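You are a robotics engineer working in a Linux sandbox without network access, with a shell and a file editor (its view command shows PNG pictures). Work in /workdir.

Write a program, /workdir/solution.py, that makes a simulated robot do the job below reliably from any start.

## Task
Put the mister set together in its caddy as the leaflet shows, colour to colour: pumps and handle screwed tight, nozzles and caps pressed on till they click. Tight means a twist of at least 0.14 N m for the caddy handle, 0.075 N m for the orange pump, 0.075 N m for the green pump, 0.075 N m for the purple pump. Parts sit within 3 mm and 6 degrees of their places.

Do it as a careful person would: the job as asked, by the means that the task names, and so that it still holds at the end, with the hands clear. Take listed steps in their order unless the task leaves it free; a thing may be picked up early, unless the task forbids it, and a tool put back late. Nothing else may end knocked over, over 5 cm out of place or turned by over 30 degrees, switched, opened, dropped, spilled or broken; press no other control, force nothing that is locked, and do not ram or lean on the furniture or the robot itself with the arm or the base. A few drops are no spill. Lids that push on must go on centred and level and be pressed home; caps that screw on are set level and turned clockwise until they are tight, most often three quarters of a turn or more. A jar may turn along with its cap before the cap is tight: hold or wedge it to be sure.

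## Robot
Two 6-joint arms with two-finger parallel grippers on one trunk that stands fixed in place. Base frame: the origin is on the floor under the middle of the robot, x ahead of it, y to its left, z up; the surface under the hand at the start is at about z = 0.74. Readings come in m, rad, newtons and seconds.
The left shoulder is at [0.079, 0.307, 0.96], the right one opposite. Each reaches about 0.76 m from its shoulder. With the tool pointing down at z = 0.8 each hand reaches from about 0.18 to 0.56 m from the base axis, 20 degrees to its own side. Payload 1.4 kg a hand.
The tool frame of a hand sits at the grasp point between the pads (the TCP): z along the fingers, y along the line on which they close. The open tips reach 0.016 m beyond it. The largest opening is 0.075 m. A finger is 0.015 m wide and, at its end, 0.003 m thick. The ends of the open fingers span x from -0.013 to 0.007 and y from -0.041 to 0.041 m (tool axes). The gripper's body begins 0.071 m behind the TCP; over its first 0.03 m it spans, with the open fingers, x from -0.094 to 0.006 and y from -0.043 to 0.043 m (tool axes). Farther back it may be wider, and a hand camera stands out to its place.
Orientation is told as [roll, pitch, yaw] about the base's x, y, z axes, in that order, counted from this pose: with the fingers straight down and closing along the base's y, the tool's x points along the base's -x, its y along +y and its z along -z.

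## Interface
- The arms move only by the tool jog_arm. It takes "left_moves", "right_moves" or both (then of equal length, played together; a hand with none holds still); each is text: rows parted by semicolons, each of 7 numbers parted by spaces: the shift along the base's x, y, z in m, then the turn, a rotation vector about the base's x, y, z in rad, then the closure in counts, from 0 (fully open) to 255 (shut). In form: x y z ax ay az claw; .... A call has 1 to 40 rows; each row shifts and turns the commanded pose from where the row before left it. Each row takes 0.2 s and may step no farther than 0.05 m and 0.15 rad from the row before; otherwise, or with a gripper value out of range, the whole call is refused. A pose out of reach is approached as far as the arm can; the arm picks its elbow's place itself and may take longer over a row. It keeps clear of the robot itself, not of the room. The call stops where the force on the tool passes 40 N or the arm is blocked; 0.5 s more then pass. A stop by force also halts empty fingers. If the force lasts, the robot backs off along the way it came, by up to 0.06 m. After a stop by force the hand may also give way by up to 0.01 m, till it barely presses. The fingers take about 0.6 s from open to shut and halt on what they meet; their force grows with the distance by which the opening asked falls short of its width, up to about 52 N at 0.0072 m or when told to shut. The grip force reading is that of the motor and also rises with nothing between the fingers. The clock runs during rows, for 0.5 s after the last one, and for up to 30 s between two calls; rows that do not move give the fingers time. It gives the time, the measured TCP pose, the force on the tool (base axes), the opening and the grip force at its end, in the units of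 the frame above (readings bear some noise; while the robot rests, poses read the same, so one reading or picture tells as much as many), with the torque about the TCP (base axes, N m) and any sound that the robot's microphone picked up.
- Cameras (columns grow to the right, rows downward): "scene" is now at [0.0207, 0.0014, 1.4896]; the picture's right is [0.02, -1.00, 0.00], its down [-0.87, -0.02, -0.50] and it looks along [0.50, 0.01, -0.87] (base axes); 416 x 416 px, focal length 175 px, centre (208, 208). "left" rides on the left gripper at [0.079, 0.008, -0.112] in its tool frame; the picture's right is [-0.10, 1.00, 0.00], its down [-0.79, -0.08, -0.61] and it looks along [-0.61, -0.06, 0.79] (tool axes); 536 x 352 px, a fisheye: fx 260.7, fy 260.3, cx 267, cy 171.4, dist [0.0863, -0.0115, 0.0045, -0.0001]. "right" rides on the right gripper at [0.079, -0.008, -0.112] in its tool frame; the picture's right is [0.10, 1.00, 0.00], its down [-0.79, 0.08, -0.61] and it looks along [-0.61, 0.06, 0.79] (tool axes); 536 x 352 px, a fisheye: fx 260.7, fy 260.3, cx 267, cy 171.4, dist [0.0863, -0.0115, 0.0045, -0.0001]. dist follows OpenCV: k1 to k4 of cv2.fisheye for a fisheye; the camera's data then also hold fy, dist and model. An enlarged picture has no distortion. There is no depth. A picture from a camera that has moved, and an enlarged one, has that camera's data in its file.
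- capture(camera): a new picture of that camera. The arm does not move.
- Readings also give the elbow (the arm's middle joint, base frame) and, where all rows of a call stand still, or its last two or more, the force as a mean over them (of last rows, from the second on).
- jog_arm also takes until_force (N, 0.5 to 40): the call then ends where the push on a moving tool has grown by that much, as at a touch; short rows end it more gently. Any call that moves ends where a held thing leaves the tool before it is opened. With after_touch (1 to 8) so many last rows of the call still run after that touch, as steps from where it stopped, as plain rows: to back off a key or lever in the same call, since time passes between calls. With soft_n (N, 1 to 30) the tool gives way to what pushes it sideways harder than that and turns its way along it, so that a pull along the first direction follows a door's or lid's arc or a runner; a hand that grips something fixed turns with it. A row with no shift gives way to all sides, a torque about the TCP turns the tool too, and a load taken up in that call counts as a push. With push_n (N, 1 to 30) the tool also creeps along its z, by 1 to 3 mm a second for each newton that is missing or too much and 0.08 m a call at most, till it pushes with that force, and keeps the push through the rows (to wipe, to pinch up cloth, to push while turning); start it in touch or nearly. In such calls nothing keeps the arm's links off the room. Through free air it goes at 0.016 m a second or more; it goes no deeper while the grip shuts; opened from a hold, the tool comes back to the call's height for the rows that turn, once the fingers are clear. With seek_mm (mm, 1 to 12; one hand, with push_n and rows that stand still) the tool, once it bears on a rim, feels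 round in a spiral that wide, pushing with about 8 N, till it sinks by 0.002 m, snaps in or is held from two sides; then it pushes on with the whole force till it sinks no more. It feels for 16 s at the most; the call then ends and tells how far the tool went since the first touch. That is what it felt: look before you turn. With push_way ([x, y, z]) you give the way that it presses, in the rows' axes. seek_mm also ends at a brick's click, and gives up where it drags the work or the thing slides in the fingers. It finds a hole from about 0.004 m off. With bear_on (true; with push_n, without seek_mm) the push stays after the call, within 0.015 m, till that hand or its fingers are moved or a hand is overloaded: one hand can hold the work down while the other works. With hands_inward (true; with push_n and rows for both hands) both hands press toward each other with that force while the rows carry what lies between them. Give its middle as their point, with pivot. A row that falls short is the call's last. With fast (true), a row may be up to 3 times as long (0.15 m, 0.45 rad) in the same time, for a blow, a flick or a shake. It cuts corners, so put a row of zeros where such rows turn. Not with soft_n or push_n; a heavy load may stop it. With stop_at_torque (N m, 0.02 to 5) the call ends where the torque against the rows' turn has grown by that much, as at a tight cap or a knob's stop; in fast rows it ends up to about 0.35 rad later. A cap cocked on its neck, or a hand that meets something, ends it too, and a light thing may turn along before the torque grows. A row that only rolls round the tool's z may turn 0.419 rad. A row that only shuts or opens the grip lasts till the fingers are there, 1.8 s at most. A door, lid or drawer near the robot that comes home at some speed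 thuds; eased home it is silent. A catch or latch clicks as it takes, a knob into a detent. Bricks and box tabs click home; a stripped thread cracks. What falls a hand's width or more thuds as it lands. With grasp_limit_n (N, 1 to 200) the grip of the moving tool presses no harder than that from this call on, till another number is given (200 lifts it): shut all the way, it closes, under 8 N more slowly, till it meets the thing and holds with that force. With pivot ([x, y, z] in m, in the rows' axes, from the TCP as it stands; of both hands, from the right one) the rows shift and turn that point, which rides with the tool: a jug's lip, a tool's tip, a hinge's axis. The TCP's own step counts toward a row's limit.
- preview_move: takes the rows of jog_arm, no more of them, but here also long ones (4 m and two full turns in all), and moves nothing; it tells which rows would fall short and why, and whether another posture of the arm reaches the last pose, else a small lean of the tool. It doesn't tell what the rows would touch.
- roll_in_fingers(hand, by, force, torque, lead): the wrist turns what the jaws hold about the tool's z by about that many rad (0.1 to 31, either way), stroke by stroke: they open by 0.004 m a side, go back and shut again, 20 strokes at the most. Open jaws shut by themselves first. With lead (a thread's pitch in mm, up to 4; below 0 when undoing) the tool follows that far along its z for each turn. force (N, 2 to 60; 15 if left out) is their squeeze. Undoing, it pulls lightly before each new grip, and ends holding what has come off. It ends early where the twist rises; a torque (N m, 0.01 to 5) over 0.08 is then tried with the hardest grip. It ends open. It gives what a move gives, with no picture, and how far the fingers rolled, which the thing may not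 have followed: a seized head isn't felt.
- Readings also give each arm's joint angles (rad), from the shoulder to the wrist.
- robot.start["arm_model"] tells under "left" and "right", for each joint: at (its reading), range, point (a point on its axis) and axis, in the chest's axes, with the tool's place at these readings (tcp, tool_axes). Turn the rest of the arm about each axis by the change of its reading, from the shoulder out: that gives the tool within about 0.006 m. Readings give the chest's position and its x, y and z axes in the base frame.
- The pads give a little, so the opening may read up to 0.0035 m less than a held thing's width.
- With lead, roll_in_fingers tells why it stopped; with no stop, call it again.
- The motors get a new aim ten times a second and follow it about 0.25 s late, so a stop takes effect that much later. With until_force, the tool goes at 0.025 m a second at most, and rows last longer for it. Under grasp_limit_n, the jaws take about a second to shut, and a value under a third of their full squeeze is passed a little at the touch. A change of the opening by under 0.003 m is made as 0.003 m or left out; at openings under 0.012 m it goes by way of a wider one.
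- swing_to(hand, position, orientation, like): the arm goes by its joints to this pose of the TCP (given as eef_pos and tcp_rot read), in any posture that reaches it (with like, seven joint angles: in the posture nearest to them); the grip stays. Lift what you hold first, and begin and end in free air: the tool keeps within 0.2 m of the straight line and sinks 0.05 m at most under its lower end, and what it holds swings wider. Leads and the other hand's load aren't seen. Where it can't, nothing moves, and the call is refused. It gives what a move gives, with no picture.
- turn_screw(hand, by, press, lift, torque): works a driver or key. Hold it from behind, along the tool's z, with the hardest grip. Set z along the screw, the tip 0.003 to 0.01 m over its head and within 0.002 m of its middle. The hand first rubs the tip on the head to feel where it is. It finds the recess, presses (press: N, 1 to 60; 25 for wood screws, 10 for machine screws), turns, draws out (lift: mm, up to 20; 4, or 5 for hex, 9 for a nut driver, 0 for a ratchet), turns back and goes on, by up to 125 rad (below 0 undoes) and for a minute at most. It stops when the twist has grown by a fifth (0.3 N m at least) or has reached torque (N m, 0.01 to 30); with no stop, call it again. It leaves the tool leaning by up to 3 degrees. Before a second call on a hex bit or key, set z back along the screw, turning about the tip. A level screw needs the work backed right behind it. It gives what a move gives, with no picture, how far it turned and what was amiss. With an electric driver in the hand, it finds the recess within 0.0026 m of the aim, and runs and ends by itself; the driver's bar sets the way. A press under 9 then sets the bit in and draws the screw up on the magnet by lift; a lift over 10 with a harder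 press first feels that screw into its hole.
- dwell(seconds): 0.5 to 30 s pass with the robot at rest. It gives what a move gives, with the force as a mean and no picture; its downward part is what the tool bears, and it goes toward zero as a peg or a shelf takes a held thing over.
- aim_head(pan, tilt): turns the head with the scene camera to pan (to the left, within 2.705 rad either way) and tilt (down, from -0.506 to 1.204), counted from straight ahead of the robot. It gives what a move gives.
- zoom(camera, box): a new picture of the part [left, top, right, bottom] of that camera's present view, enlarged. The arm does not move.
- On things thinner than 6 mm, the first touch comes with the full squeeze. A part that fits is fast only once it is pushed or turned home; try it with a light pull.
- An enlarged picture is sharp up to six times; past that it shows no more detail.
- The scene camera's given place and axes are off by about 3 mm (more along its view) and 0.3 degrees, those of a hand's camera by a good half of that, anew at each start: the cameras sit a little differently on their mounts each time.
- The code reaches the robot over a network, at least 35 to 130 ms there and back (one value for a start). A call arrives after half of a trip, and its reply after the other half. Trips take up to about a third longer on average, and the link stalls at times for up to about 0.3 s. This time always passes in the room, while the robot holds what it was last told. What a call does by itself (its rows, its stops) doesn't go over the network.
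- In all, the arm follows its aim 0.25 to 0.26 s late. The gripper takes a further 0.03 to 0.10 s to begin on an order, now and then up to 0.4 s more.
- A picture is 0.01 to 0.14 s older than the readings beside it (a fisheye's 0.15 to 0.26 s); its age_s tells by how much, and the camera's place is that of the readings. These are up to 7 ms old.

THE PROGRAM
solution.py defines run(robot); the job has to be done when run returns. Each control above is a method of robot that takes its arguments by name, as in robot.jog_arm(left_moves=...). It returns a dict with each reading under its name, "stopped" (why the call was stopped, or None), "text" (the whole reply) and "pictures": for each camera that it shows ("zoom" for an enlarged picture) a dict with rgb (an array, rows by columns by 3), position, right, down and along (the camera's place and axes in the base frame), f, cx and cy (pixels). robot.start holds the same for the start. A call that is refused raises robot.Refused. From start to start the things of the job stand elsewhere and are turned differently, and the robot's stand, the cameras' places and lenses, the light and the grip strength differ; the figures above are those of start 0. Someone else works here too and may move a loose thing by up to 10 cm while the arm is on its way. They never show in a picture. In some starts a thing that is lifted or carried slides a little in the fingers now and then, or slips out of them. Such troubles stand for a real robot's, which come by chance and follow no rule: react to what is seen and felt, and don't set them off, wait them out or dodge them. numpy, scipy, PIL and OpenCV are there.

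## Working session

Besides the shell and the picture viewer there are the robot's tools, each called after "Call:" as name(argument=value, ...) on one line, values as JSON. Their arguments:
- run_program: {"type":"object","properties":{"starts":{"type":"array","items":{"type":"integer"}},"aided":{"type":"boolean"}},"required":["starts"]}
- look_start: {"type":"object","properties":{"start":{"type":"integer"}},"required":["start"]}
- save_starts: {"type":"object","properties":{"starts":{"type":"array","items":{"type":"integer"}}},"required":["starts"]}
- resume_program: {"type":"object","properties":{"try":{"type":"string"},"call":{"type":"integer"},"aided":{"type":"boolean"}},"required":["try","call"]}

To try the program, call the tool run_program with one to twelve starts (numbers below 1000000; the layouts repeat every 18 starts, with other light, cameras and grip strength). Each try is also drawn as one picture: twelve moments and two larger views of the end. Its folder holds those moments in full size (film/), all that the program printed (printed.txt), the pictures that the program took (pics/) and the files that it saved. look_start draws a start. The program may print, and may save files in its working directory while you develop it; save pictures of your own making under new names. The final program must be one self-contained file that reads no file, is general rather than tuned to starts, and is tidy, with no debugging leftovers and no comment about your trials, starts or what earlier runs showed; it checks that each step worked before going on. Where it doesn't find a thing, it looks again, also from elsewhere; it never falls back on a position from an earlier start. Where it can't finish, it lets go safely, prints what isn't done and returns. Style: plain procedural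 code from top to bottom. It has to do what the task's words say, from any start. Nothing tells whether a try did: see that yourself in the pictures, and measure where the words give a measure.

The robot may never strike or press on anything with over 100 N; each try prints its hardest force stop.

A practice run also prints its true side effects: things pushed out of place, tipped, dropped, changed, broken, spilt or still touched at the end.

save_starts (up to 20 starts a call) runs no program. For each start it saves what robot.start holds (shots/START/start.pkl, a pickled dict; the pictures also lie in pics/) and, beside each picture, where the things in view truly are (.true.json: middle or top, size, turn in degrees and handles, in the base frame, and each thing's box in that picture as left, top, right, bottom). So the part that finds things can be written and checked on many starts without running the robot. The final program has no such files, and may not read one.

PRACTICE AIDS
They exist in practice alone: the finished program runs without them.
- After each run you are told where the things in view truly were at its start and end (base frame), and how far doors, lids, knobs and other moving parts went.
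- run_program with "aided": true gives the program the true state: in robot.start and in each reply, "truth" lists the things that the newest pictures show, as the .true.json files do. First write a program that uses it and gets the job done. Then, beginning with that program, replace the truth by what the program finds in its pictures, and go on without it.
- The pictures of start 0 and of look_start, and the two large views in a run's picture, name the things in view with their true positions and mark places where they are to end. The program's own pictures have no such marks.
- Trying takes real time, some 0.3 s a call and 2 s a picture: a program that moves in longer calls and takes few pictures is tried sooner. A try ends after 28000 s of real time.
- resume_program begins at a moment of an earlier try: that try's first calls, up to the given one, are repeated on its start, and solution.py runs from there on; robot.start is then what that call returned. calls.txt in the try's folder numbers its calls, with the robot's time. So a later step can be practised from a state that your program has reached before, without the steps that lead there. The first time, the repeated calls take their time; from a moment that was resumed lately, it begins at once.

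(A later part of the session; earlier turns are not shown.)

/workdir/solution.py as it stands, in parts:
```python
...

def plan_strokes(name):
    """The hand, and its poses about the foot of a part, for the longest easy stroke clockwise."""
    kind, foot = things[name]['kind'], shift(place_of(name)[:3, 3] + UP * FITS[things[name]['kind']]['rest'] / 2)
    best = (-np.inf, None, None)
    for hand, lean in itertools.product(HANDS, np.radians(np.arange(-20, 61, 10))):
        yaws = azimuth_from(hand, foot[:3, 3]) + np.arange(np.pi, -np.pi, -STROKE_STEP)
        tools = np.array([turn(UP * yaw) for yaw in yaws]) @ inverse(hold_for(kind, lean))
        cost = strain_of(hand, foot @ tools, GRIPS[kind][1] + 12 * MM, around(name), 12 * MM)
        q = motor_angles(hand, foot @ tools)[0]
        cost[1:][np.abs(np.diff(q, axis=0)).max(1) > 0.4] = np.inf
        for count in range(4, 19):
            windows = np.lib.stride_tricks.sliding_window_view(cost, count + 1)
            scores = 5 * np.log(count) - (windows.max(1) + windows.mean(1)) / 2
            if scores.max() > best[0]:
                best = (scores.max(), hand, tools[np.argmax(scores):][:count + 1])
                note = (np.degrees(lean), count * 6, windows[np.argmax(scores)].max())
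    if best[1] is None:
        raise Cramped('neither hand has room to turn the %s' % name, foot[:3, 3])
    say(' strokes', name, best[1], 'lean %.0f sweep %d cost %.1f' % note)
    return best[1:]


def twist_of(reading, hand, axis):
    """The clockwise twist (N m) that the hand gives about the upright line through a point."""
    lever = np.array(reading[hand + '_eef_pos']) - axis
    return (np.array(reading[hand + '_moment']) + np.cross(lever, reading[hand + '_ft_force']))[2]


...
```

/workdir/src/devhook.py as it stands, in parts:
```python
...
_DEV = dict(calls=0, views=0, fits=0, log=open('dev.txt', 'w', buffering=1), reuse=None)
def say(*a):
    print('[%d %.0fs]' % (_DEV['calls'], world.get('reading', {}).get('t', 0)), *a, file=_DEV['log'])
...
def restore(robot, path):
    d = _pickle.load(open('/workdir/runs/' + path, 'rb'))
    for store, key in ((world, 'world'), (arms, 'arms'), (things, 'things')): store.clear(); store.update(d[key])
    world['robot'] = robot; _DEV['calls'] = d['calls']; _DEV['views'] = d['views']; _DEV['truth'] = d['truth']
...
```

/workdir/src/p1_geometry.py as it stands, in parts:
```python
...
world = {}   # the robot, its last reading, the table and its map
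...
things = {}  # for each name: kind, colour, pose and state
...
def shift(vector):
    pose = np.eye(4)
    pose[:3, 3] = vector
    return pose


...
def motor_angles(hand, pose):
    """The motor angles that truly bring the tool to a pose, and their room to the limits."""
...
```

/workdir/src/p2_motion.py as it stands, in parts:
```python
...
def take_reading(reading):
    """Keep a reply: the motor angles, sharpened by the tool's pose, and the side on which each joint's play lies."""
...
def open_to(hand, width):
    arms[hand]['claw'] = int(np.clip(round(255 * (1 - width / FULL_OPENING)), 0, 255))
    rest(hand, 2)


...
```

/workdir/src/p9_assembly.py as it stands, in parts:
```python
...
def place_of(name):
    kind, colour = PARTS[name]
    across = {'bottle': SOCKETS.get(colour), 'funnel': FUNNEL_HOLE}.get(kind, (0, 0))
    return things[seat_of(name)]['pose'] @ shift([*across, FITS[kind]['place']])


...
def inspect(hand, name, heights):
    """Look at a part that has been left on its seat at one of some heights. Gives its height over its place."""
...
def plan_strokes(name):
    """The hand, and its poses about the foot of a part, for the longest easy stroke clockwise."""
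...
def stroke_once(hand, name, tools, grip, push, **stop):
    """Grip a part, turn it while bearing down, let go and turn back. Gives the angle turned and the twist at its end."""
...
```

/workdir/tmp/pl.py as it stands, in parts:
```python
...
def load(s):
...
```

View /workdir/tmp/m.png

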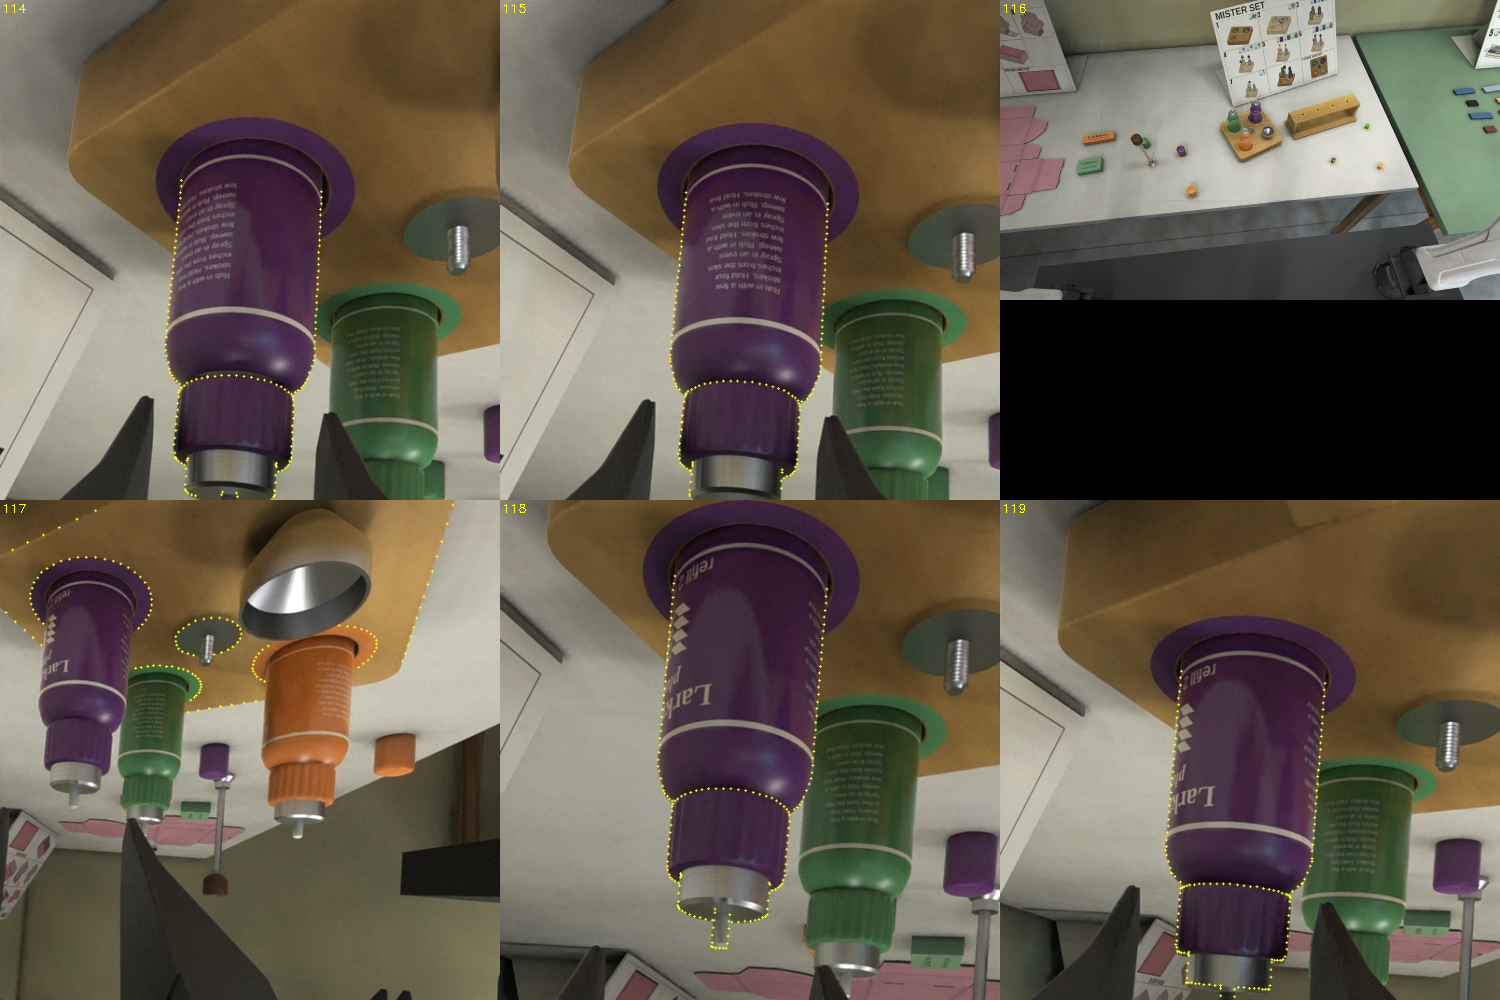

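```bash
cd /workdir && cat exp/e22.py exp/log.py exp/full.py exp/drop.py tools/build.py
```

```text
def experiment(robot):
    restore(robot, '037_start40/cp_handle_819.pkl')
    _DEV['max troubles'] = 3
    assemble()
    for hand in HANDS: park(hand)
def true_of(n): return _DEV.get('truth', {}).get({'funnel': 'refill funnel', 'handle': 'caddy handle', 'caddy': 'bamboo caddy'}.get(n, n))
_put_in0 = put_in
def put_in(name):
    if is_set(name): return
    checkpoint('%s_%d' % (name.replace(' ', '_'), _DEV['calls']))
    _put_in0(name)
    t, c = true_of(name), true_of('caddy')
    say('DONE', name, t and c and ((np.array(t['centre']) - c['centre']) * 1000, t['tilt'], c['centre'], c['yaw']), 'cpu %.0f' % _time.process_time())
_recover0 = recover
def recover():
    _DEV['troubles'] = _DEV.get('troubles', 0) + 1
    if _DEV['troubles'] > _DEV.get('max troubles', 8): raise RuntimeError('too many troubles')
    _recover0()
_get_ready0 = get_ready
def get_ready():
    _get_ready0(); checkpoint('ready')
def experiment(robot):
    _DEV['max troubles'] = 8
    _final_run(robot)
_follow0, _travel0 = follow, travel
_DROPS = dict(kinds=['funnel', 'bottle', 'pump', 'nozzle', 'cap', 'handle'], done=[])
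def travel(hand, goal, margin=0.025, pace=1.0, anyway=False):
    global follow
    name = arms[hand]['load']
    if name and things[name]['kind'] in _DROPS['kinds'] and things[name]['kind'] not in _DROPS['done']:
        _DROPS['done'].append(things[name]['kind'])
        def dropping(hand, path, pace):
            corners = np.vstack([arms[hand]['q'], path])
            fine = np.vstack([np.linspace(a, b, 20, endpoint=False) for a, b in zip(corners, corners[1:])])
            s = np.r_[0, np.cumsum(length(np.diff(tool_at(hand, fine)[:, :3, 3], axis=0)))]
            k = max(2, int(np.searchsorted(s, s[-1] * np.random.default_rng(_DEV['calls']).uniform(.15, .6))))
            _follow0(hand, fine[1:k], pace)
            say('DROPPING', name, things[name]['pose'][:3, 3] * 1000, things[name]['pose'][:3, 2])
            arms[hand]['claw'] = int(255 * (1 - (arms[hand]['width'] + 0.006) / FULL_OPENING))
            _follow0(hand, fine[k:k + 2], pace); rest(hand, 3)
            arms[hand]['lost'] = True
            raise Trouble('test drop')
        follow = dropping
    try:
        return _travel0(hand, goal, margin, pace, anyway)
    finally:
        follow = _follow0
def experiment(robot):
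    _DEV['max troubles'] = 18
    _final_run(robot)
import sys, glob
src = ''.join(open(f).read() for f in sorted(glob.glob('/workdir/src/p[0-9]*.py')))
if len(sys.argv) > 1:
    src += ('_final_run = run\n' if '\ndef run(' in src else '') + open('/workdir/src/devhook.py').read() + '\n' + ''.join(open(f).read() for f in sys.argv[1:])
src = src.rstrip() + '\n'
import re, collections
dup = [n for n, c in collections.Counter(re.findall(r'^def (\w+)', src, re.M)).items() if c > 1 and n not in ('look', 'fit', 'run', 'overview', 'find_part', 'find_block', 'put_in', 'recover', 'get_ready')]
if dup: print('DUPLICATE', dup)
compile(src, 'solution.py', 'exec')
open('/workdir/solution.py', 'w').write(src)
```

```bash
cd /workdir && cat > exp/e24.py <<'EOF'
def experiment(robot):
    restore(robot, '046_start112/cp_purple_pump_657.pkl')
    d = _pickle.load(open('/workdir/runs/046_start112/v/115.pkl', 'rb'))
    for store, key in ((arms, 'arms'), (things, 'things')): store.clear(); store.update(d[key])
    world.update(d['world']); _DEV['calls'] = 779
    name = 'purple pump'
    take_reading(robot.dwell(seconds=0.5))
    things[name]['pose'] = place_of(name)
    hand, tools = plan_strokes(name)
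    for k in range(40):
        try:
            if k % 8 == 0: inspect(hand, name, [0.0])
            stroke_once(hand, name, tools, 45, 24)
            if k < 2: say('q', motor_angles(hand, shift(things[name]['pose'][:3, 3]) @ tools)[0][[0, 1, -1]])
        except Stopped as s:
            r = s.args[1]
            say('STOP', s.args[0], r['text'])
            open_to(hand, 0.039)
    robot.aim_head(pan=2.0, tilt=0.0)
EOF
python3 tools/build.py exp/log.py exp/e24.py
```

```text
(no output)
```

Call:
resume_program(try="046_start112", call=779, aided=true)

```text
start 112: the program ran to its end; ended at 2070 s after 287 calls; force stops 0; side effects: none; picture: runs/047_start112/film.png
truly, at the start (base frame, m): bamboo caddy middle [0.526, -0.06, 0.76], turned -67.0 degrees; orange bottle middle [0.601, 0.308, 0.782], turned 155.0 degrees; green bottle middle [0.419, 0.15, 0.782], turned 103.0 degrees; purple bottle middle [0.604, 0.089, 0.782], turned 152.0 degrees; refill funnel middle [0.57, -0.323, 0.813], turned -165.0 degrees; caddy handle middle [0.459, 0.253, 0.812], turned -148.0 degrees; orange pump middle [0.43, -0.285, 0.753], turned 147.0 degrees; orange nozzle middle [0.369, -0.436, 0.747], turned 69.0 degrees; orange cap middle [0.346, 0.129, 0.754], turned -169.0 degrees; green pump middle [0.352, -0.174, 0.753], turned 15.0 degrees; green nozzle middle [0.518, -0.445, 0.747], turned -46.0 degrees; green cap middle [0.528, 0.276, 0.754], turned 6.0 degrees; purple pump middle [0.363, -0.342, 0.753], turned 161.0 degrees; purple nozzle middle [0.405, -0.3, 0.747], turned -111.0 degrees; purple cap middle [0.485, 0.161, 0.754], turned -92.0 degrees; pump holder middle [0.563, -0.298, 0.775], turned -75.0 degrees
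truly, at the end (base frame, m): bamboo caddy middle [0.527, -0.059, 0.76], turned -68.0 degrees; orange bottle middle [0.477, -0.037, 0.791], turned 120.0 degrees; green bottle middle [0.549, -0.008, 0.791], turned 149.0 degrees; purple bottle middle [0.578, -0.081, 0.791], turned -148.0 degrees; refill funnel middle [0.506, -0.11, 0.77], turned -122.0 degrees; caddy handle middle [0.459, 0.253, 0.812], turned -148.0 degrees; orange pump middle [0.477, -0.037, 0.81], turned -123.0 degrees; orange nozzle middle [0.369, -0.436, 0.747], turned 69.0 degrees; orange cap middle [0.346, 0.129, 0.754], turned -169.0 degrees; green pump middle [0.549, -0.008, 0.81], turned 26.0 degrees; green nozzle middle [0.518, -0.445, 0.747], turned -46.0 degrees; green cap middle [0.528, 0.276, 0.754], turned 6.0 degrees; purple pump middle [0.578, -0.081, 0.81], turned -17.0 degrees; purple nozzle middle [0.405, -0.3, 0.747], turned -111.0 degrees; purple cap middle [0.485, 0.161, 0.754], turned -92.0 degrees; pump holder middle [0.561, -0.299, 0.775], turned -76.0 degrees
truly, parts that move: pink mailer right front ear turns from 90 (shut) to 0 (open) degrees: -0 at the start, -0 to -0 on the way, -0 at the end
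```

```bash
cd /workdir && grep -v "fit v" runs/047_start112/dev.txt | cut -c1-170 | head -30; cat src/p8_handling.py
```

```text
[780 1383s]  strokes purple pump right lean 50 sweep 108 cost 2.8
[781 1383s]   inspect purple pump off [-0.01  0.02 -0.33] tilt 0.8 share 0.96
[785 1394s]    stroke grip 45 push 24: turned 106 twist 0.279 None at [ -6.44   0.81 -12.18] F [-1.8, -3.3, 25.6]
[788 1402s] q [[ 0.23  0.95  1.15  0.58  0.84 -0.91]
 [ 0.24  0.89  1.28  0.42  0.9  -0.78]
 [ 0.58  0.95  1.15  0.59  2.36  0.93]]
[792 1411s]    stroke grip 45 push 24: turned 105 twist 0.253 None at [ -5.07   0.69 -10.81] F [-1.9, -3.1, 24.1]
[795 1419s] q [[ 0.23  0.95  1.15  0.58  0.84 -0.91]
 [ 0.24  0.89  1.28  0.42  0.9  -0.78]
 [ 0.58  0.95  1.15  0.59  2.36  0.93]]
[799 1428s]    stroke grip 45 push 24: turned 106 twist 0.272 None at [ -6.19   1.3  -11.09] F [-2.8, -3.6, 25.3]
[806 1445s]    stroke grip 45 push 24: turned 106 twist 0.286 None at [ -6.04   0.92 -12.72] F [-1.3, -2.7, 24.5]
[813 1462s]    stroke grip 45 push 24: turned 106 twist 0.170 None at [ -4.98   0.45 -11.18] F [-1.8, -2.2, 24.4]
[820 1480s]    stroke grip 45 push 24: turned 105 twist 0.311 None at [ -7.02   1.75 -13.5 ] F [-3.0, -3.2, 23.3]
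[827 1496s]    stroke grip 45 push 24: turned 105 twist 0.263 None at [ -6.93   1.16 -12.04] F [-2.0, -2.6, 24.7]
[834 1514s]    stroke grip 45 push 24: turned 105 twist 0.221 None at [ -7.09   1.29 -12.71] F [-3.0, -2.6, 24.3]
[838 1522s]   inspect purple pump off [ 0.03  0.06 -0.49] tilt 1.3 share 0.82
[842 1531s]    stroke grip 45 push 24: turned 105 twist 0.253 None at [ -6.71   1.93 -11.87] F [-3.3, -2.5, 23.8]
[849 1548s]    stroke grip 45 push 24: turned 106 twist 0.233 None at [ -6.58   1.22 -11.91] F [-1.0, -2.5, 24.2]
[856 1565s]    stroke grip 45 push 24: turned 105 twist 0.262 None at [ -6.27   0.46 -11.76] F [-1.9, -2.8, 24.2]
[863 1582s]    stroke grip 45 push 24: turned 105 twist 0.281 None at [ -7.08   1.65 -13.24] F [-2.7, -2.7, 23.4]
[870 1599s]    stroke grip 45 push 24: turned 105 twist 0.275 None at [ -7.46   1.45 -12.13] F [-3.0, -3.4, 23.8]
[877 1616s]    stroke grip 45 push 24: turned 105 twist 0.257 None at [ -7.2    1.32 -11.31] F [-2.4, -2.6, 24.5]
[884 1634s]    stroke grip 45 push 24: turned 106 twist 0.135 None at [ -4.92   1.61 -11.14] F [-2.2, -1.4, 23.7]
[891 1651s]    stroke grip 45 push 24: turned 105 twist 0.280 None at [ -6.59   1.4  -12.15] F [-2.4, -2.9, 24.1]
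[895 1659s]   inspect purple pump off [-0.   0.  -0.5] tilt 1.4 share 0.83
[899 1668s]    stroke grip 45 push 24: turned 105 twist 0.299 None at [ -9.04   2.41 -13.43] F [-2.4, -2.3, 24.7]
[906 1685s]    stroke grip 45 push 24: turned 105 twist 0.288 None at [ -7.8    1.34 -11.92] F [-1.7, -2.3, 25.1]
[913 1702s]    stroke grip 45 push 24: turned 105 twist 0.267 None at [ -7.63   1.42 -12.02] F [-2.7, -1.7, 25.3]
[920 1719s]    stroke grip 45 push 24: turned 105 twist 0.233 None at [ -6.89   1.32 -12.2 ] F [-2.5, -1.6, 24.2]
# ---------------------------------------------------------------- choosing grasps

# For each kind: the height at which the pads take it, its width there and the squeeze (N).
GRIPS = {'bottle': (47 * MM, 36 * MM, 30), 'funnel': (37 * MM, 36 * MM, 20), 'pump': (66 * MM, 27 * MM, 30),
         'nozzle': (11 * MM, 14.4 * MM, 30), 'cap': (19 * MM, 27 * MM, 30), 'handle': (133 * MM, 27.6 * MM, 50)}
# Other heights, widths and rolls of the hand for a part that is hard to get at, to be put down in a better place.
SPARE_GRIPS = {'pump': [(10 * MM, 3 * MM, 0), (24 * MM, 3 * MM, 0)], 'handle': [(65 * MM, 8 * MM, 0)], 'bottle': [(20 * MM, 36 * MM, 0)],
               **{kind: [(None, GRIPS[kind][1], roll) for roll in (-0.27, 0.27)] for kind in ('nozzle', 'cap')}}
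# Ways to grasp: how much wider than the part the jaws open, how far out it sits in them, and what that way costs.
GRASPS = ((20 * MM, 10 * MM, 0), (10 * MM, 10 * MM, 2), (10 * MM, 13 * MM, 4))
PADS = np.array([-4, 0, 10]) * MM
STAND_OFF = 50 * MM
# By how much (rad) a part may have swung in the fingers: if it was taken standing and has met nothing since, and else.
FIRM_SWING, LOOSE_SWING = 0.006, 0.025
SWINGS = (0, -0.07, 0.07, -0.14, 0.14, -0.25, 0.25, -0.45, 0.45, -0.8, 0.8, -1.2, 1.2)
REGRASP_COST, AWKWARD, HOPELESS = 10, 30, 300


def hold_for(kind, lean, out=PADS[2], height=None, roll=0.0):
    """A part's pose in the tool's frame, with its axis crossing the pads and the fingers leaning against it."""
    if height is None:
        upside_down = abs(lean) > 1.7 and kind in ('cap', 'nozzle')
        height = SHAPES[kind]['height'] - GRIPS[kind][0] if upside_down else GRIPS[kind][0]
    return shift([PADS[0], 0, out]) @ turn(UP * roll) @ inverse(tool_pose(UP * height, 0, lean))


def holds_for(kind, step, out=PADS[2], height=None, span=None, roll=0.0):
    """The holds, by their leans in steps of degrees, in which the hand meets a part with its pads alone."""
    balls = hand_balls((span or GRIPS[kind][1]) + 5 * MM + abs(roll) * 10 * MM)
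    holds = {lean: hold_for(kind, np.radians(lean), out, height, roll) for lean in np.arange(-180, 180, step)}
    return {lean: hold for lean, hold in holds.items() if (distance_to(new_thing(kind, hold), balls[:, :3]) > balls[:, 3]).all()}


def squared(hold):
    """The same hold on a round part, with the part's y axis turned as near to the tool's as it goes."""
    return hold @ turn(UP * np.arctan2(-hold[1, 0], hold[1, 1]))


def spins_of(pose, count):
    """Equal poses of a round part, evenly turned about its axis. If it lies, the first has its y axis level."""
    first = heading(pose[2, :2]) if is_lying(pose) else 0.0
    return np.array([pose @ turn(UP * (first + 2 * np.pi * k / count)) for k in range(count)])


def in_field(hand, points):
    """Which points in the tool's frame lie in the field of the hand's camera."""
    seen = apply(inverse(arms[hand]['mount']), points)
    return np.abs(np.arctan2(seen[..., 1], seen[..., 2])) < 0.6


def sight_angle(hand, hold):
    """How far from end on, in degrees, the hand's camera sees a held part."""
    angle = np.degrees(angle_between(arms[hand]['mount'][:3, 3] - hold[:3, 3], hold[:3, 2]))
    return min(angle, 180 - angle)


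def shows_in(hand, kind, hold, width):
    """Whether the hand's camera sees enough of a part in a hold to measure it."""
    if SHAPES[kind]['height'] > 50 * MM and sight_angle(hand, hold) < 15:
        return False
    points = apply(hold, np.vstack([ring(UP * z, SHAPES[kind]['radius'], 1)[0] for z in np.linspace(*SHAPES[kind]['coloured'], 3)]))
    return np.mean(in_field(hand, points) & ~behind_fingers(arms[hand]['mount'][:3, 3], points, width)) > 0.3


def strain_of(hand, tools, width, skip, rise=None, watched=(0, 0, 30 * MM)):
    """How awkward it is to come to each of these tool poses; infinite where it cannot be done.

    The tool comes along its fingers, or straight down from a rise. On the way its camera should see the watched point.
    """
    cost, balls = np.full(len(tools), np.inf), hand_balls(width)
    index = np.flatnonzero((tools[:, 2, 2] < -0.3) & (link_angles(arms[hand], tools)[1] > -0.1))
    index = index[(tools[index, 2, :3] @ balls[:, :3].T - balls[:, 3]).min(1) + tools[index, 2, 3] > world['table'] + 0.5 * MM]
    if len(index):
        ways = np.array([tools[index]] * 3)
        ways[..., :3, 3] += np.array([0, 0.4, 1])[:, None, None] * (-STAND_OFF * tools[index, :3, 2] if rise is None else UP * rise)
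        q, room = motor_angles(hand, ways)
        usable = room.min(0) > 0.03
        index, q, room, (near, far) = index[usable], q[:, usable], room.min(0)[usable], ways[1:, usable]
    if len(index):
        gap = clearance(hand, q.reshape(-1, 6), balls, skip, -10 * MM, 12 * MM).reshape(3, -1).min(0)
        sight = np.linspace(watched, arms[hand]['mount'][:3, 3], 16)[1:]
        sight = sight @ near[:, :3, :3].transpose(0, 2, 1) + near[:, None, :3, 3]
        blind = np.any([distance_to(thing, sight).min(1) < 2 * MM for thing in others_than(*skip)], axis=0)
        blind = blind + 3 * (not in_field(hand, watched))
        barred = sum(length(length((far - pose) * [0.06, 0.06, 0.06, 1])) < 0.03 for pose in arms[hand]['barred'])
        cost[index] = np.where(gap > 0.5 * MM, 3 * blind + 8 * barred + ((12 * MM - gap) / (4 * MM)) ** 2
                               + (np.maximum(0.2 - room, 0) / 0.08) ** 2 + (np.maximum(1.25 - q[..., 2].min(0), 0) / 0.2) ** 2
                               + (1 + tools[index, 2, 2]) / 0.17 + 8 * np.abs(tools[index, 2, 1]) + 0.3 * q[0, :, 5] ** 2, np.inf)
    return cost


def around(name):
    """The names of a part and of what it is fitted on, which do not count as being in the hand's way."""
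    return [name] + [other for other in stack_under(name) if PARTS[other][0] != 'bottle' or PARTS[name][0] == 'pump']


def grasps_of(name, thorough):
    """The ways to take a part, the easiest first."""
    thing = things[name]
    kind = thing['kind']
    spins = spins_of(thing['pose'], 72 if thorough else 30)
    grips = [(None, GRIPS[kind][1], 0)] + SPARE_GRIPS.get(kind, []) * (thorough and thing['state'] == 'loose')
    found = {}
    for (height, span, roll), (extra, out, price) in itertools.product(grips, GRASPS):
        holds = holds_for(kind, 2.5 if thorough else 10, out, height, span, roll)
        tools = spins @ inverse(np.array(list(holds.values())))[:, None]
        for hand in HANDS:
            costs = price + strain_of(hand, tools.reshape(-1, 4, 4), span + extra, around(name)).reshape(len(holds), -1)
            for lean, row, cost in zip(holds, tools, costs):
                key = (hand, height, roll, lean // 5)
                least = cost.min() + (6 * (not shows_in(hand, kind, holds[lean], span)) if np.isfinite(cost.min()) else 0)
                if least < found.get(key, {'cost': np.inf})['cost']:
                    found[key] = dict(cost=least, hand=hand, hold=holds[lean], tool=row[np.argmin(cost)], span=span, opening=span + extra)
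    return sorted(found.values(), key=lambda grasp: grasp['cost'])


def best_spin(hand, name, hold, count=30):
    """The easiest way to bring a part down on its seat in this hold: the cost, and the part's pose."""
    kind = things[name]['kind']
    askew = abs(apply(inverse(hold), PADS)[2] - GRIPS[kind][0]) > 20 * MM or abs(hold[1, 2]) > 0.12
    if things[name].get('aside') or askew or sight_angle(hand, hold) < 17:
        return np.inf, None
    poses = spins_of(place_of(name), count)
    cost = 1.5 * strain_of(hand, poses @ inverse(hold), GRIPS[kind][1] + 8 * MM, around(name), FITS[kind]['rise'],
                           apply(hold, lip_of(name)))
    return cost.min() + (max(35 - sight_angle(hand, hold), 0) / 5) ** 2, poses[np.argmin(cost)]


def bare_spots(name):
    """Points on the table that are well apart, and far from everything but one part."""
    spots = table_grid(0.02)
    spots = spots[(outside(field(), spots) < -0.01) & (outside(world['top'], spots) < -0.055)]
    room = np.min([distance_to(other, spots + UP * 0.01) - 0.03 * (other['kind'] == 'caddy') for other in others_than(name)], axis=0)
    chosen = []
    for spot in spots[np.argsort(-room)][:np.sum(room > 0.03)]:
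        if len(chosen) < 30 and all(length(spot - other) > 0.055 for other in chosen):
            chosen.append(spot)
    return chosen


def free_among(name, poses):
    """Those of some poses of a part in which it is clear of everything else."""
    balls = load_balls(things[name]['kind'], np.eye(4))[:, :3]
    points = np.array([apply(pose, balls) for pose in poses]).reshape(-1, len(balls), 3)
    free = np.min([distance_to(other, points).min(1) for other in others_than(name)], axis=0) > 0.012
    return [pose for pose, clear in zip(poses, free) if clear]


def resting_places(name):
    """Poses in which a part can be put down on bare table, as groups of equal spins."""
    kind = things[name]['kind']
    tilts = SHAPES[kind]['tilts'][:1 + (name in world['fallen'])]
    poses = [at_rest(kind, spot, yaw, tilt) for spot in bare_spots(name) for tilt in tilts
             for yaw in (np.arange(0, 6.28, 0.42) if np.sin(tilt) > 0.5 else [0])]
    return [spins_of(pose, 2 if is_lying(pose) else 20) for pose in free_among(name, poses)]


def toppling_places(hand, name):
    """Poses in which a held part is as low over bare table as the hand can bring it, though it will not stay so."""
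    balls, poses = balls_now(hand), []
    for spot, yaw, lean in itertools.product(bare_spots(name), (-0.8, 0, 0.8), (-0.3, 0, 0.3, 0.6)):
        tool = tool_pose(spot, azimuth_from(hand, spot) + yaw, lean)
        lowest = (apply(tool, balls[:, :3])[:, 2] - balls[:, 3]).min()
        poses.append(shift(UP * (world['table'] + 2 * MM - lowest)) @ tool @ arms[hand]['hold'])
    return [pose[None] for pose in free_among(name, poses)]


def resting_strain(hand, name, places, hold):
    """For each resting place, the strain of its easiest spin in this hold, and that spin."""
    width = GRIPS[things[name]['kind']][1] + GRASPS[0][0]
    cost = strain_of(hand, np.concatenate(places) @ inverse(hold), width, [name], STAND_OFF)
    groups = np.split(cost, np.cumsum([len(place) for place in places])[:-1])
    return np.array([group.min() for group in groups]), [place[np.argmin(group)] for place, group in zip(places, groups)]


def stops_for(name):
    """The places where a part may be put down on its way, and the cost of getting it from each to its seat."""
    places = resting_places(name)
    if not places:
        return None
    holds = list(itertools.product(HANDS, holds_for(things[name]['kind'], 10).values()))
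    strain = np.array([resting_strain(hand, name, places, hold)[0] for hand, hold in holds])
    holding = direct = np.array([0.0 if things[name].get('aside') else best_spin(hand, name, hold)[0] for hand, hold in holds])
    for _ in range(3):
        resting = (strain + holding[:, None]).min(0) + REGRASP_COST
        holding = np.minimum(direct, (strain + resting).min(1))
    return places, np.minimum(resting, HOPELESS)


def way_on(hand, name, hold, stops):
    """The easiest way on for a part in a hold: the cost, the part's next pose, and whether that is on its seat."""
    way = (*best_spin(hand, name, hold, 60), True)
    if stops:
        strain, poses = resting_strain(hand, name, stops[0], hold)
        k = np.argmin(strain + stops[1])
        way = min(way, (strain[k] + stops[1][k], poses[k], False), key=lambda option: option[0])
    return way


def headroom(name, pose):
    """The least gap that a part keeps from other things as it rises from a pose."""
    points = load_balls(things[name]['kind'], pose)[:, :3] + np.arange(0.01, 0.08, 0.01)[:, None, None] * UP
    return min(distance_to(other, points).min() for other in others_than(*around(name)))


def way_out(hand, tool, width, name, hold, height):
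    """The clearest way to raise a part by a height, or by as much as the arm can, if need be from under something.

    Gives the gap that the way keeps, and its motor angles.
    """
    balls = np.vstack([hand_balls(width), load_balls(things[name]['kind'], hold)])
    asides = [about(tool[:3, 3], turn(UP * yaw)) for yaw in (-0.4, 0.4, -0.8, 0.8)]
    asides += [shift(level(yaw) * out) for out in (0.025, 0.05, 0.075) for yaw in np.arange(0, 6.28, 0.524)]
    ways = [[shift(unit(UP - back * tool[:3, 2]) * height * share)] for share in (1, 0.6) for back in (0, 0.6, 3)]
    ways += [[shift(UP * 8 * MM), aside, shift(UP * height * share)] for aside in asides for share in (1, 0.3)]
    best = (-np.inf, None)
    for moves in ways:
        bonus = (1 - len(moves)) * 0.5 * MM
        if best[0] < 3 * MM + bonus:
            corners = list(itertools.accumulate(moves, lambda pose, move: move @ pose, initial=tool))
            path, room = (np.concatenate(column) for column in zip(*(line(hand, a, b) for a, b in zip(corners, corners[1:]))))
            gap = min(clearance(hand, path, balls, around(name), -10 * MM)[1:].min(), 3 * MM,
                      headroom(name, corners[-1] @ hold) - 5 * MM)
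            best = max(best, (gap + min(room.min(), 0) + bonus, path), key=lambda way: way[0])
    return best


def can_come_out(name, option):
    return (headroom(name, things[name]['pose']) > 0
            or way_out(option['hand'], option['tool'], option['span'], name, option['hold'], 40 * MM)[0] > -1 * MM)


def plan_pick(name):
    """The grasp with which a part gets to its seat most easily, if need be by way of resting places."""
    least, best, stops = HOPELESS, None, None
    for thorough in (False, True):
        grasps = grasps_of(name, thorough) if least > AWKWARD else []
        for detour in (False, True):
            for option in grasps:
                if option['cost'] + detour * (REGRASP_COST + 5) < least:
                    stops = stops or detour and stops_for(name)
                    cost = option['cost'] + way_on(option['hand'], name, option['hold'], detour and stops)[0]
                    if cost < least and can_come_out(name, option):
                        least, best = cost, option
    if best is None:
        raise Cramped('neither hand can get the %s to its place' % name, place_of(name)[:3, 3] if grasps else middle_of(things[name]))
    say(' plan', name, best['hand'], 'lean %.0f' % np.degrees(np.arctan2(best['hold'][0, 2], -best['hold'][2, 2])), 'span %.0f roll %.2f' % (best['span'] * 1000, best['hold'][1, 2]),
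        'open %.0f' % (best['opening'] * 1000), 'grasp %.1f total %.1f' % (best['cost'], least))
    return best


def plan_put(hand, name):
    """The pose to which to take a held part, and whether that is on its seat or at a resting place."""
    way = way_on(hand, name, arms[hand]['hold'], None)
    if way[0] > REGRASP_COST + 5:
        way = way_on(hand, name, arms[hand]['hold'], stops_for(name))
    places = [] if np.isfinite(way[0]) else toppling_places(hand, name)
    if places:
        way = way_on(hand, name, arms[hand]['hold'], (places, np.zeros(len(places))))
        world['fallen'].add(name)
    if not np.isfinite(way[0]):
        raise Trouble('the %s cannot be set down as it is held' % name)
    say(' put: cost %.1f' % way[0], 'seat' if way[2] else way[1][:3, 3] * 1000, way[1][:3, 2])
    return way[1:]


# ---------------------------------------------------------------- picking and putting down

def look_at(hand, name, reach):
    return look(hand, middle_of(things[name]), things[name]['extent'] + reach)


def holder():
    return next((hand for hand in HANDS if arms[hand]['load']), None)


def still_held(hand):
    return not arms[hand]['lost'] and shut_on(hand, arms[hand]['span'])


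def refit_load(hand, view):
    """Fit the held part's pose in the fingers to a picture, searching wider if it has slid or swung.

    Tells whether the picture bears that pose out.
    """
    arm = arms[hand]
    if not still_held(hand):
        raise Trouble('the %s has slipped out' % arm['load'])
    thing, tool, others = things[arm['load']], tool_now(hand), others_than(*around(arm['load']))
    if out_of_sight(view, thing, others) or not shows_in(hand, thing['kind'], arm['hold'], arm['width']):
        return True
    pieces, roll = [(thing['kind'], np.eye(4))], 0.015 + 0.7 * abs(arm['hold'][1, 2]) * (abs(arm['hold'][1, 2]) > 0.08)
    frame = shift(apply(tool, PADS)) @ swing(level(heading(tool[:, 1])), tool[:3, 1]) @ turn(UP * (heading(tool[:, 1]) - np.pi / 2))
    pose, share, _ = fit(view, pieces, thing['pose'], frame, [0.7 * MM, 1 * MM, 1.5 * MM, roll, arm['swing'], roll], 3 * MM, others)
    needed = share + 0.13
    for angle, slide in itertools.product(SWINGS if share < 0.8 else (), (0, -10 * MM)):
        start = frame @ shift(UP * slide) @ turn([0, angle, 0]) @ inverse(frame) @ thing['pose']
        wide, wide_share, _ = fit(view, pieces, start, frame, [1.5 * MM, 1 * MM, 6 * MM, roll, 0.15, roll], 8 * MM, others)
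        score = wide_share - 0.25 * angle_between(wide[:3, 2], thing['pose'][:3, 2])
        if score > needed and wide_share > 0.6 and colour_share(view, arm['load'], wide) > 0.4:
            pose, share, needed, arm['swing'] = wide, wide_share, score, LOOSE_SWING
    if share > 0.45:
        arm['hold'] = squared(inverse(tool) @ pose)
        thing['pose'] = tool @ arm['hold']
    return share > 0.45


def check_load(hand, view):
    if not refit_load(hand, view):
        raise Trouble('the %s is not in the hand as it should be' % arms[hand]['load'])


def hover_at(name):
    """Bring a hand in front of a part and look at the part again. Gives the grasp, or nothing if it will no longer do."""
    if is_lying(things[name]['pose']) and not things[name].get('seen closely'):
        look_closely(name)
    plan, thing = plan_pick(name), things[name]
    hand, before = plan['hand'], thing['pose']
    take_turn(hand)
    open_to(hand, FULL_OPENING if plan['opening'] > 45 * MM else plan['opening'] + 15 * MM)
    travel(hand, motor_angles(hand, plan['tool'] @ shift(-UP * STAND_OFF))[0])
    open_to(hand, plan['opening'])
    if thing['state'] == 'started':
        inspect(hand, name, [height_over_place(name)])
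    elif not refit_resting(look_at(hand, name, 25 * MM), name) and not thing.get('seen closely'):
        return look_closely(name)
    tool = moved_to(before, thing['pose']) @ inverse(before) @ plan['tool']
    near = length(six_of(inverse(plan['tool']) @ tool) * [1, 1, 1, 0.05, 0.05, 0.05]) < 15 * MM
    if near and np.isfinite(strain_of(hand, tool[None], plan['opening'] - 3 * MM, around(name))[0]):
        return dict(plan, tool=tool)
    return None


def grasp(name):
    """Take hold of a part. Gives the hand that holds it."""
    plan = hover_at(name) or hover_at(name) or hover_at(name)
    if not plan:
        raise Trouble('the %s keeps moving' % name)
    hand, thing = plan['hand'], things[name]
    trim = np.zeros(3)
    for back, pace in ((25 * MM, 0.5), (0, 0.3), (0, 0.3)):
        goal = plan['tool'] @ shift(-UP * back)
        glide(hand, shift(trim) @ goal, pace)
        miss = (tool_now(hand) - goal)[:3, 3]
        say('   reach miss', miss * 1000)
        if length(miss) > 4.5 * MM:
            trim = np.clip(trim - 0.8 * miss, -10 * MM, 10 * MM)
        elif not back:
            break
    squeeze(hand, GRIPS[thing['kind']][2], plan['span'])
    hold = inverse(tool_now(hand)) @ thing['pose']
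    off_centre = apply(hold, apply(inverse(plan['hold']), PADS) * UP)[1]
    standing = thing['state'] == 'loose' and thing['kind'] != 'funnel' and not is_lying(thing['pose'])
    arms[hand].update(load=name, hold=squared(shift([0, -off_centre, 0]) @ hold), span=plan['span'], lost=False, snapped=False,
                      swing=FIRM_SWING if standing else LOOSE_SWING, touch=tool_now(hand) if thing['state'] == 'started' else None)
    thing['state'] = 'held'
    if not still_held(hand):
        raise Trouble('the fingers have missed the %s' % name)
    return hand


def pick(name):
    hand = grasp(name)
    lift(hand, 40 * MM)
    check_load(hand, look_at(hand, name, 5 * MM))
    return hand


def lift(hand, height):
    arm = arms[hand]
    follow(hand, way_out(hand, tool_now(hand), arm['width'], arm['load'], arm['hold'], height)[1], 0.4)
    rest(hand)


def let_go(hand, state):
    """Ease off whatever the hand presses with, and open it."""
    arm = arms[hand]
    follow(hand, [arm['q']], learn=False)
    things[arm['load']]['state'], arm['load'], arm['touch'] = state, None, None
    open_to(hand, arm['width'] + 10 * MM)


def back_off(hand):
    """Draw the open fingers back from a part, by the way that is clearest."""
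    tool = tool_now(hand)
    paths = [line(hand, tool, shift(unit(up * UP - tool[:3, 2]) * 45 * MM) @ tool) for up in (1, 0, 10)]
    balls = balls_now(hand)
    gaps = [min(clearance(hand, path, balls, (), -10 * MM).min(), 2 * MM) + min(room.min(), 0) for path, room in paths]
    follow(hand, paths[np.argmax(gaps)][0], 0.5)
    rest(hand)


def put_down(hand, name, pose):
    """Set a held part down on the table; from a little higher if it does not show how it sits in the fingers."""
    arm = arms[hand]
    travel(hand, motor_angles(hand, shift(UP * STAND_OFF) @ pose @ inverse(arm['hold']))[0], pace=0.7)
    rest(hand)
    unseen = not refit_load(hand, look_at(hand, name, 5 * MM))
    tool = shift(UP * 12 * MM * unseen) @ moved_to(things[name]['pose'], pose) @ inverse(arm['hold'])
    lead = lead_down(hand, tool)
    plunge(hand, shift(UP * 10 * MM) @ tool, STAND_OFF - 10 * MM, lead)
    miss = tool_now(hand)[2, 3] - tool[2, 3] - 10 * MM
    plunge(hand, shift(-UP * (miss + 2 * MM)) @ tool, 21 * MM, lead)
    things[name].update({'out of sight': False, 'seen closely': True, 'aside': False})
    let_go(hand, 'loose')
    things[name]['pose'] = shift((things[name]['pose'] - pose)[:3, 3] * [1, 1, 0]) @ pose
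    back_off(hand)
    refit_resting(look_at(hand, name, 25 * MM), name)


def move_aside(name):
    """Put a part down where it is easy to get at and in nothing's way."""
    things[name].update(aside=True, moved=True)
    hand = holder() or pick(name)
    put_down(hand, name, plan_put(hand, name)[0])
```

```bash
cd /workdir && sed -n 830,845p runs/046_start112/dev.txt | cut -c1-150; cat > exp/e24.py <<'EOF'
def experiment(robot):
    restore(robot, '046_start112/cp_purple_pump_657.pkl')
    name = 'purple pump'
    for n in (109, 115):
        d = _pickle.load(open('/workdir/runs/046_start112/v/%d.pkl' % n, 'rb'))
        for store, key in ((arms, 'arms'), (things, 'things')): store.clear(); store.update(d[key])
        world.update(d['world']); _DEV['calls'] = 779
        if n == 109:
            import inspect as I
            src = open('solution.py').read()
            src = src[src.index('def plan_strokes'):src.index('def twist_of')].replace('np.arange(-20, 61, 10)', '[40]')
            exec(src, globals())
            hand, tools = plan_strokes(name)
    take_reading(robot.dwell(seconds=0.5))
    things[name]['pose'] = place_of(name)
    for k in range(50):
        try:
            if k % 10 == 0: inspect(hand, name, [0.0])
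            stroke_once(hand, name, tools, 45, 24)
            if k < 1: say('q', motor_angles(hand, shift(things[name]['pose'][:3, 3]) @ tools)[0][[0, 1, -1]])
        except Stopped as s:
            r = s.args[1]
            say('STOP', s.args[0], r['text'])
            open_to(hand, 0.039)
    robot.aim_head(pan=2.0, tilt=0.0)
EOF
sed -i "s#open('solution.py')#open('/workdir/solution.py')#" exp/e24.py; python3 tools/build.py exp/log.py exp/e24.py
```

```text
[702 1232s]    plunge to 14.7 miss [ 0.24 -1.51  0.63] trim [ 2.3  -1.46  1.47]
[703 1234s]    plunge to 14.7 miss [ 0.56 -1.55  0.43] trim [ 2.18 -0.71  1.15]
[704 1237s]    plunge to 14.7 miss [ 1.36 -1.95 -0.61] trim [1.9  0.06 0.93]
[705 1239s]    plunge to 14.7 miss [ 0.87 -1.96 -0.22] trim [1.22 1.04 1.23]
[706 1242s]    plunge to 7.2 miss [ 2.12 -1.41  3.46] trim [0.78 2.02 1.35]
[712 1248s]   fit v108 r bottle 0.92 n79 [-1.1  0.6 -1. ] [-0.1 -0.1  0. ]
[712 1248s]   fit v108 r pump 0.88 n102 [-0.   0.  -0.3] [-1.6 -0.7 -0. ]
[712 1248s]   fit v108 r pump 0.89 n102 [-0.1  0.  -4.4] [-1.6 -0.7 -0. ]
[712 1248s]   inspect purple pump off [-0.05  0.03  5.76] tilt 1.9 share 0.89
[712 1248s]  strokes purple pump right lean 40 sweep 96 cost 3.0
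[716 1254s]   fit v109 r caddy 1.00 n156 [-0.9 -0.1  0.3] [-0.  -0.  -0.1]
[717 1254s]   fit v110 r bottle 0.97 n68 [-1.4  0.2 -0.3] [-0. -0. -0.]
[717 1254s]   fit v110 r pump 0.96 n100 [-0.1 -0.1  0.7] [-0.8 -0.9 -0. ]
[717 1254s]   inspect purple pump off [-0.08 -0.1   6.47] tilt 1.3 share 0.96
[719 1256s]   fit v111 r bottle 0.94 n79 [-0.4  0.7 -0.4] [-0.  0. -0.]
[719 1256s]   fit v111 r pump 0.98 n87 [ 0.1  0.1 -0.3] [-1.  -1.5  0. ]
```

Call:
resume_program(try="046_start112", call=779, aided=false)

```text
start 112: the program ran to its end; ended at 2189 s after 357 calls; force stops 0; side effects: none; picture: runs/048_start112/film.png
truly, at the start (base frame, m): bamboo caddy middle [0.526, -0.06, 0.76], turned -67.0 degrees; orange bottle middle [0.601, 0.308, 0.782], turned 155.0 degrees; green bottle middle [0.419, 0.15, 0.782], turned 103.0 degrees; purple bottle middle [0.604, 0.089, 0.782], turned 152.0 degrees; refill funnel middle [0.57, -0.323, 0.813], turned -165.0 degrees; caddy handle middle [0.459, 0.253, 0.812], turned -148.0 degrees; orange pump middle [0.43, -0.285, 0.753], turned 147.0 degrees; orange nozzle middle [0.369, -0.436, 0.747], turned 69.0 degrees; orange cap middle [0.346, 0.129, 0.754], turned -169.0 degrees; green pump middle [0.352, -0.174, 0.753], turned 15.0 degrees; green nozzle middle [0.518, -0.445, 0.747], turned -46.0 degrees; green cap middle [0.528, 0.276, 0.754], turned 6.0 degrees; purple pump middle [0.363, -0.342, 0.753], turned 161.0 degrees; purple nozzle middle [0.405, -0.3, 0.747], turned -111.0 degrees; purple cap middle [0.485, 0.161, 0.754], turned -92.0 degrees; pump holder middle [0.563, -0.298, 0.775], turned -75.0 degrees
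truly, at the end (base frame, m): bamboo caddy middle [0.528, -0.059, 0.76], turned -68.0 degrees; orange bottle middle [0.477, -0.037, 0.791], turned 120.0 degrees; green bottle middle [0.549, -0.007, 0.791], turned 150.0 degrees; purple bottle middle [0.579, -0.079, 0.791], turned 163.0 degrees; refill funnel middle [0.507, -0.11, 0.77], turned -121.0 degrees; caddy handle middle [0.459, 0.253, 0.812], turned -148.0 degrees; orange pump middle [0.477, -0.037, 0.81], turned -122.0 degrees; orange cap middle [0.346, 0.129, 0.754], turned -169.0 degrees; green pump middle [0.549, -0.007, 0.81], turned 27.0 degrees; green cap middle [0.528, 0.276, 0.754], turned 6.0 degrees; purple pump middle [0.579, -0.079, 0.81], turned -66.0 degrees; purple cap middle [0.485, 0.161, 0.754], turned -92.0 degrees; pump holder middle [0.561, -0.299, 0.775], turned -76.0 degrees; mister leaflet middle [0.803, -0.186, 0.873], turned -73.0 degrees; pink mailer right front ear middle [0.369, 0.635, 0.741], turned to -0.0 degrees (shut 90.0, open 0.0); pink mailer front wall middle [0.368, 0.755, 0.741], turned to 0.0 degrees (shut 90.0, open 0.0)
truly, parts that move: pink mailer right front ear turns from 90 (shut) to 0 (open) degrees: -0 at the start, -0 to -0 on the way, -0 at the end; pink mailer front wall turns from 90 (shut) to 0 (open) degrees: 0 at the start, 0 to 0 on the way, 0 at the end
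```

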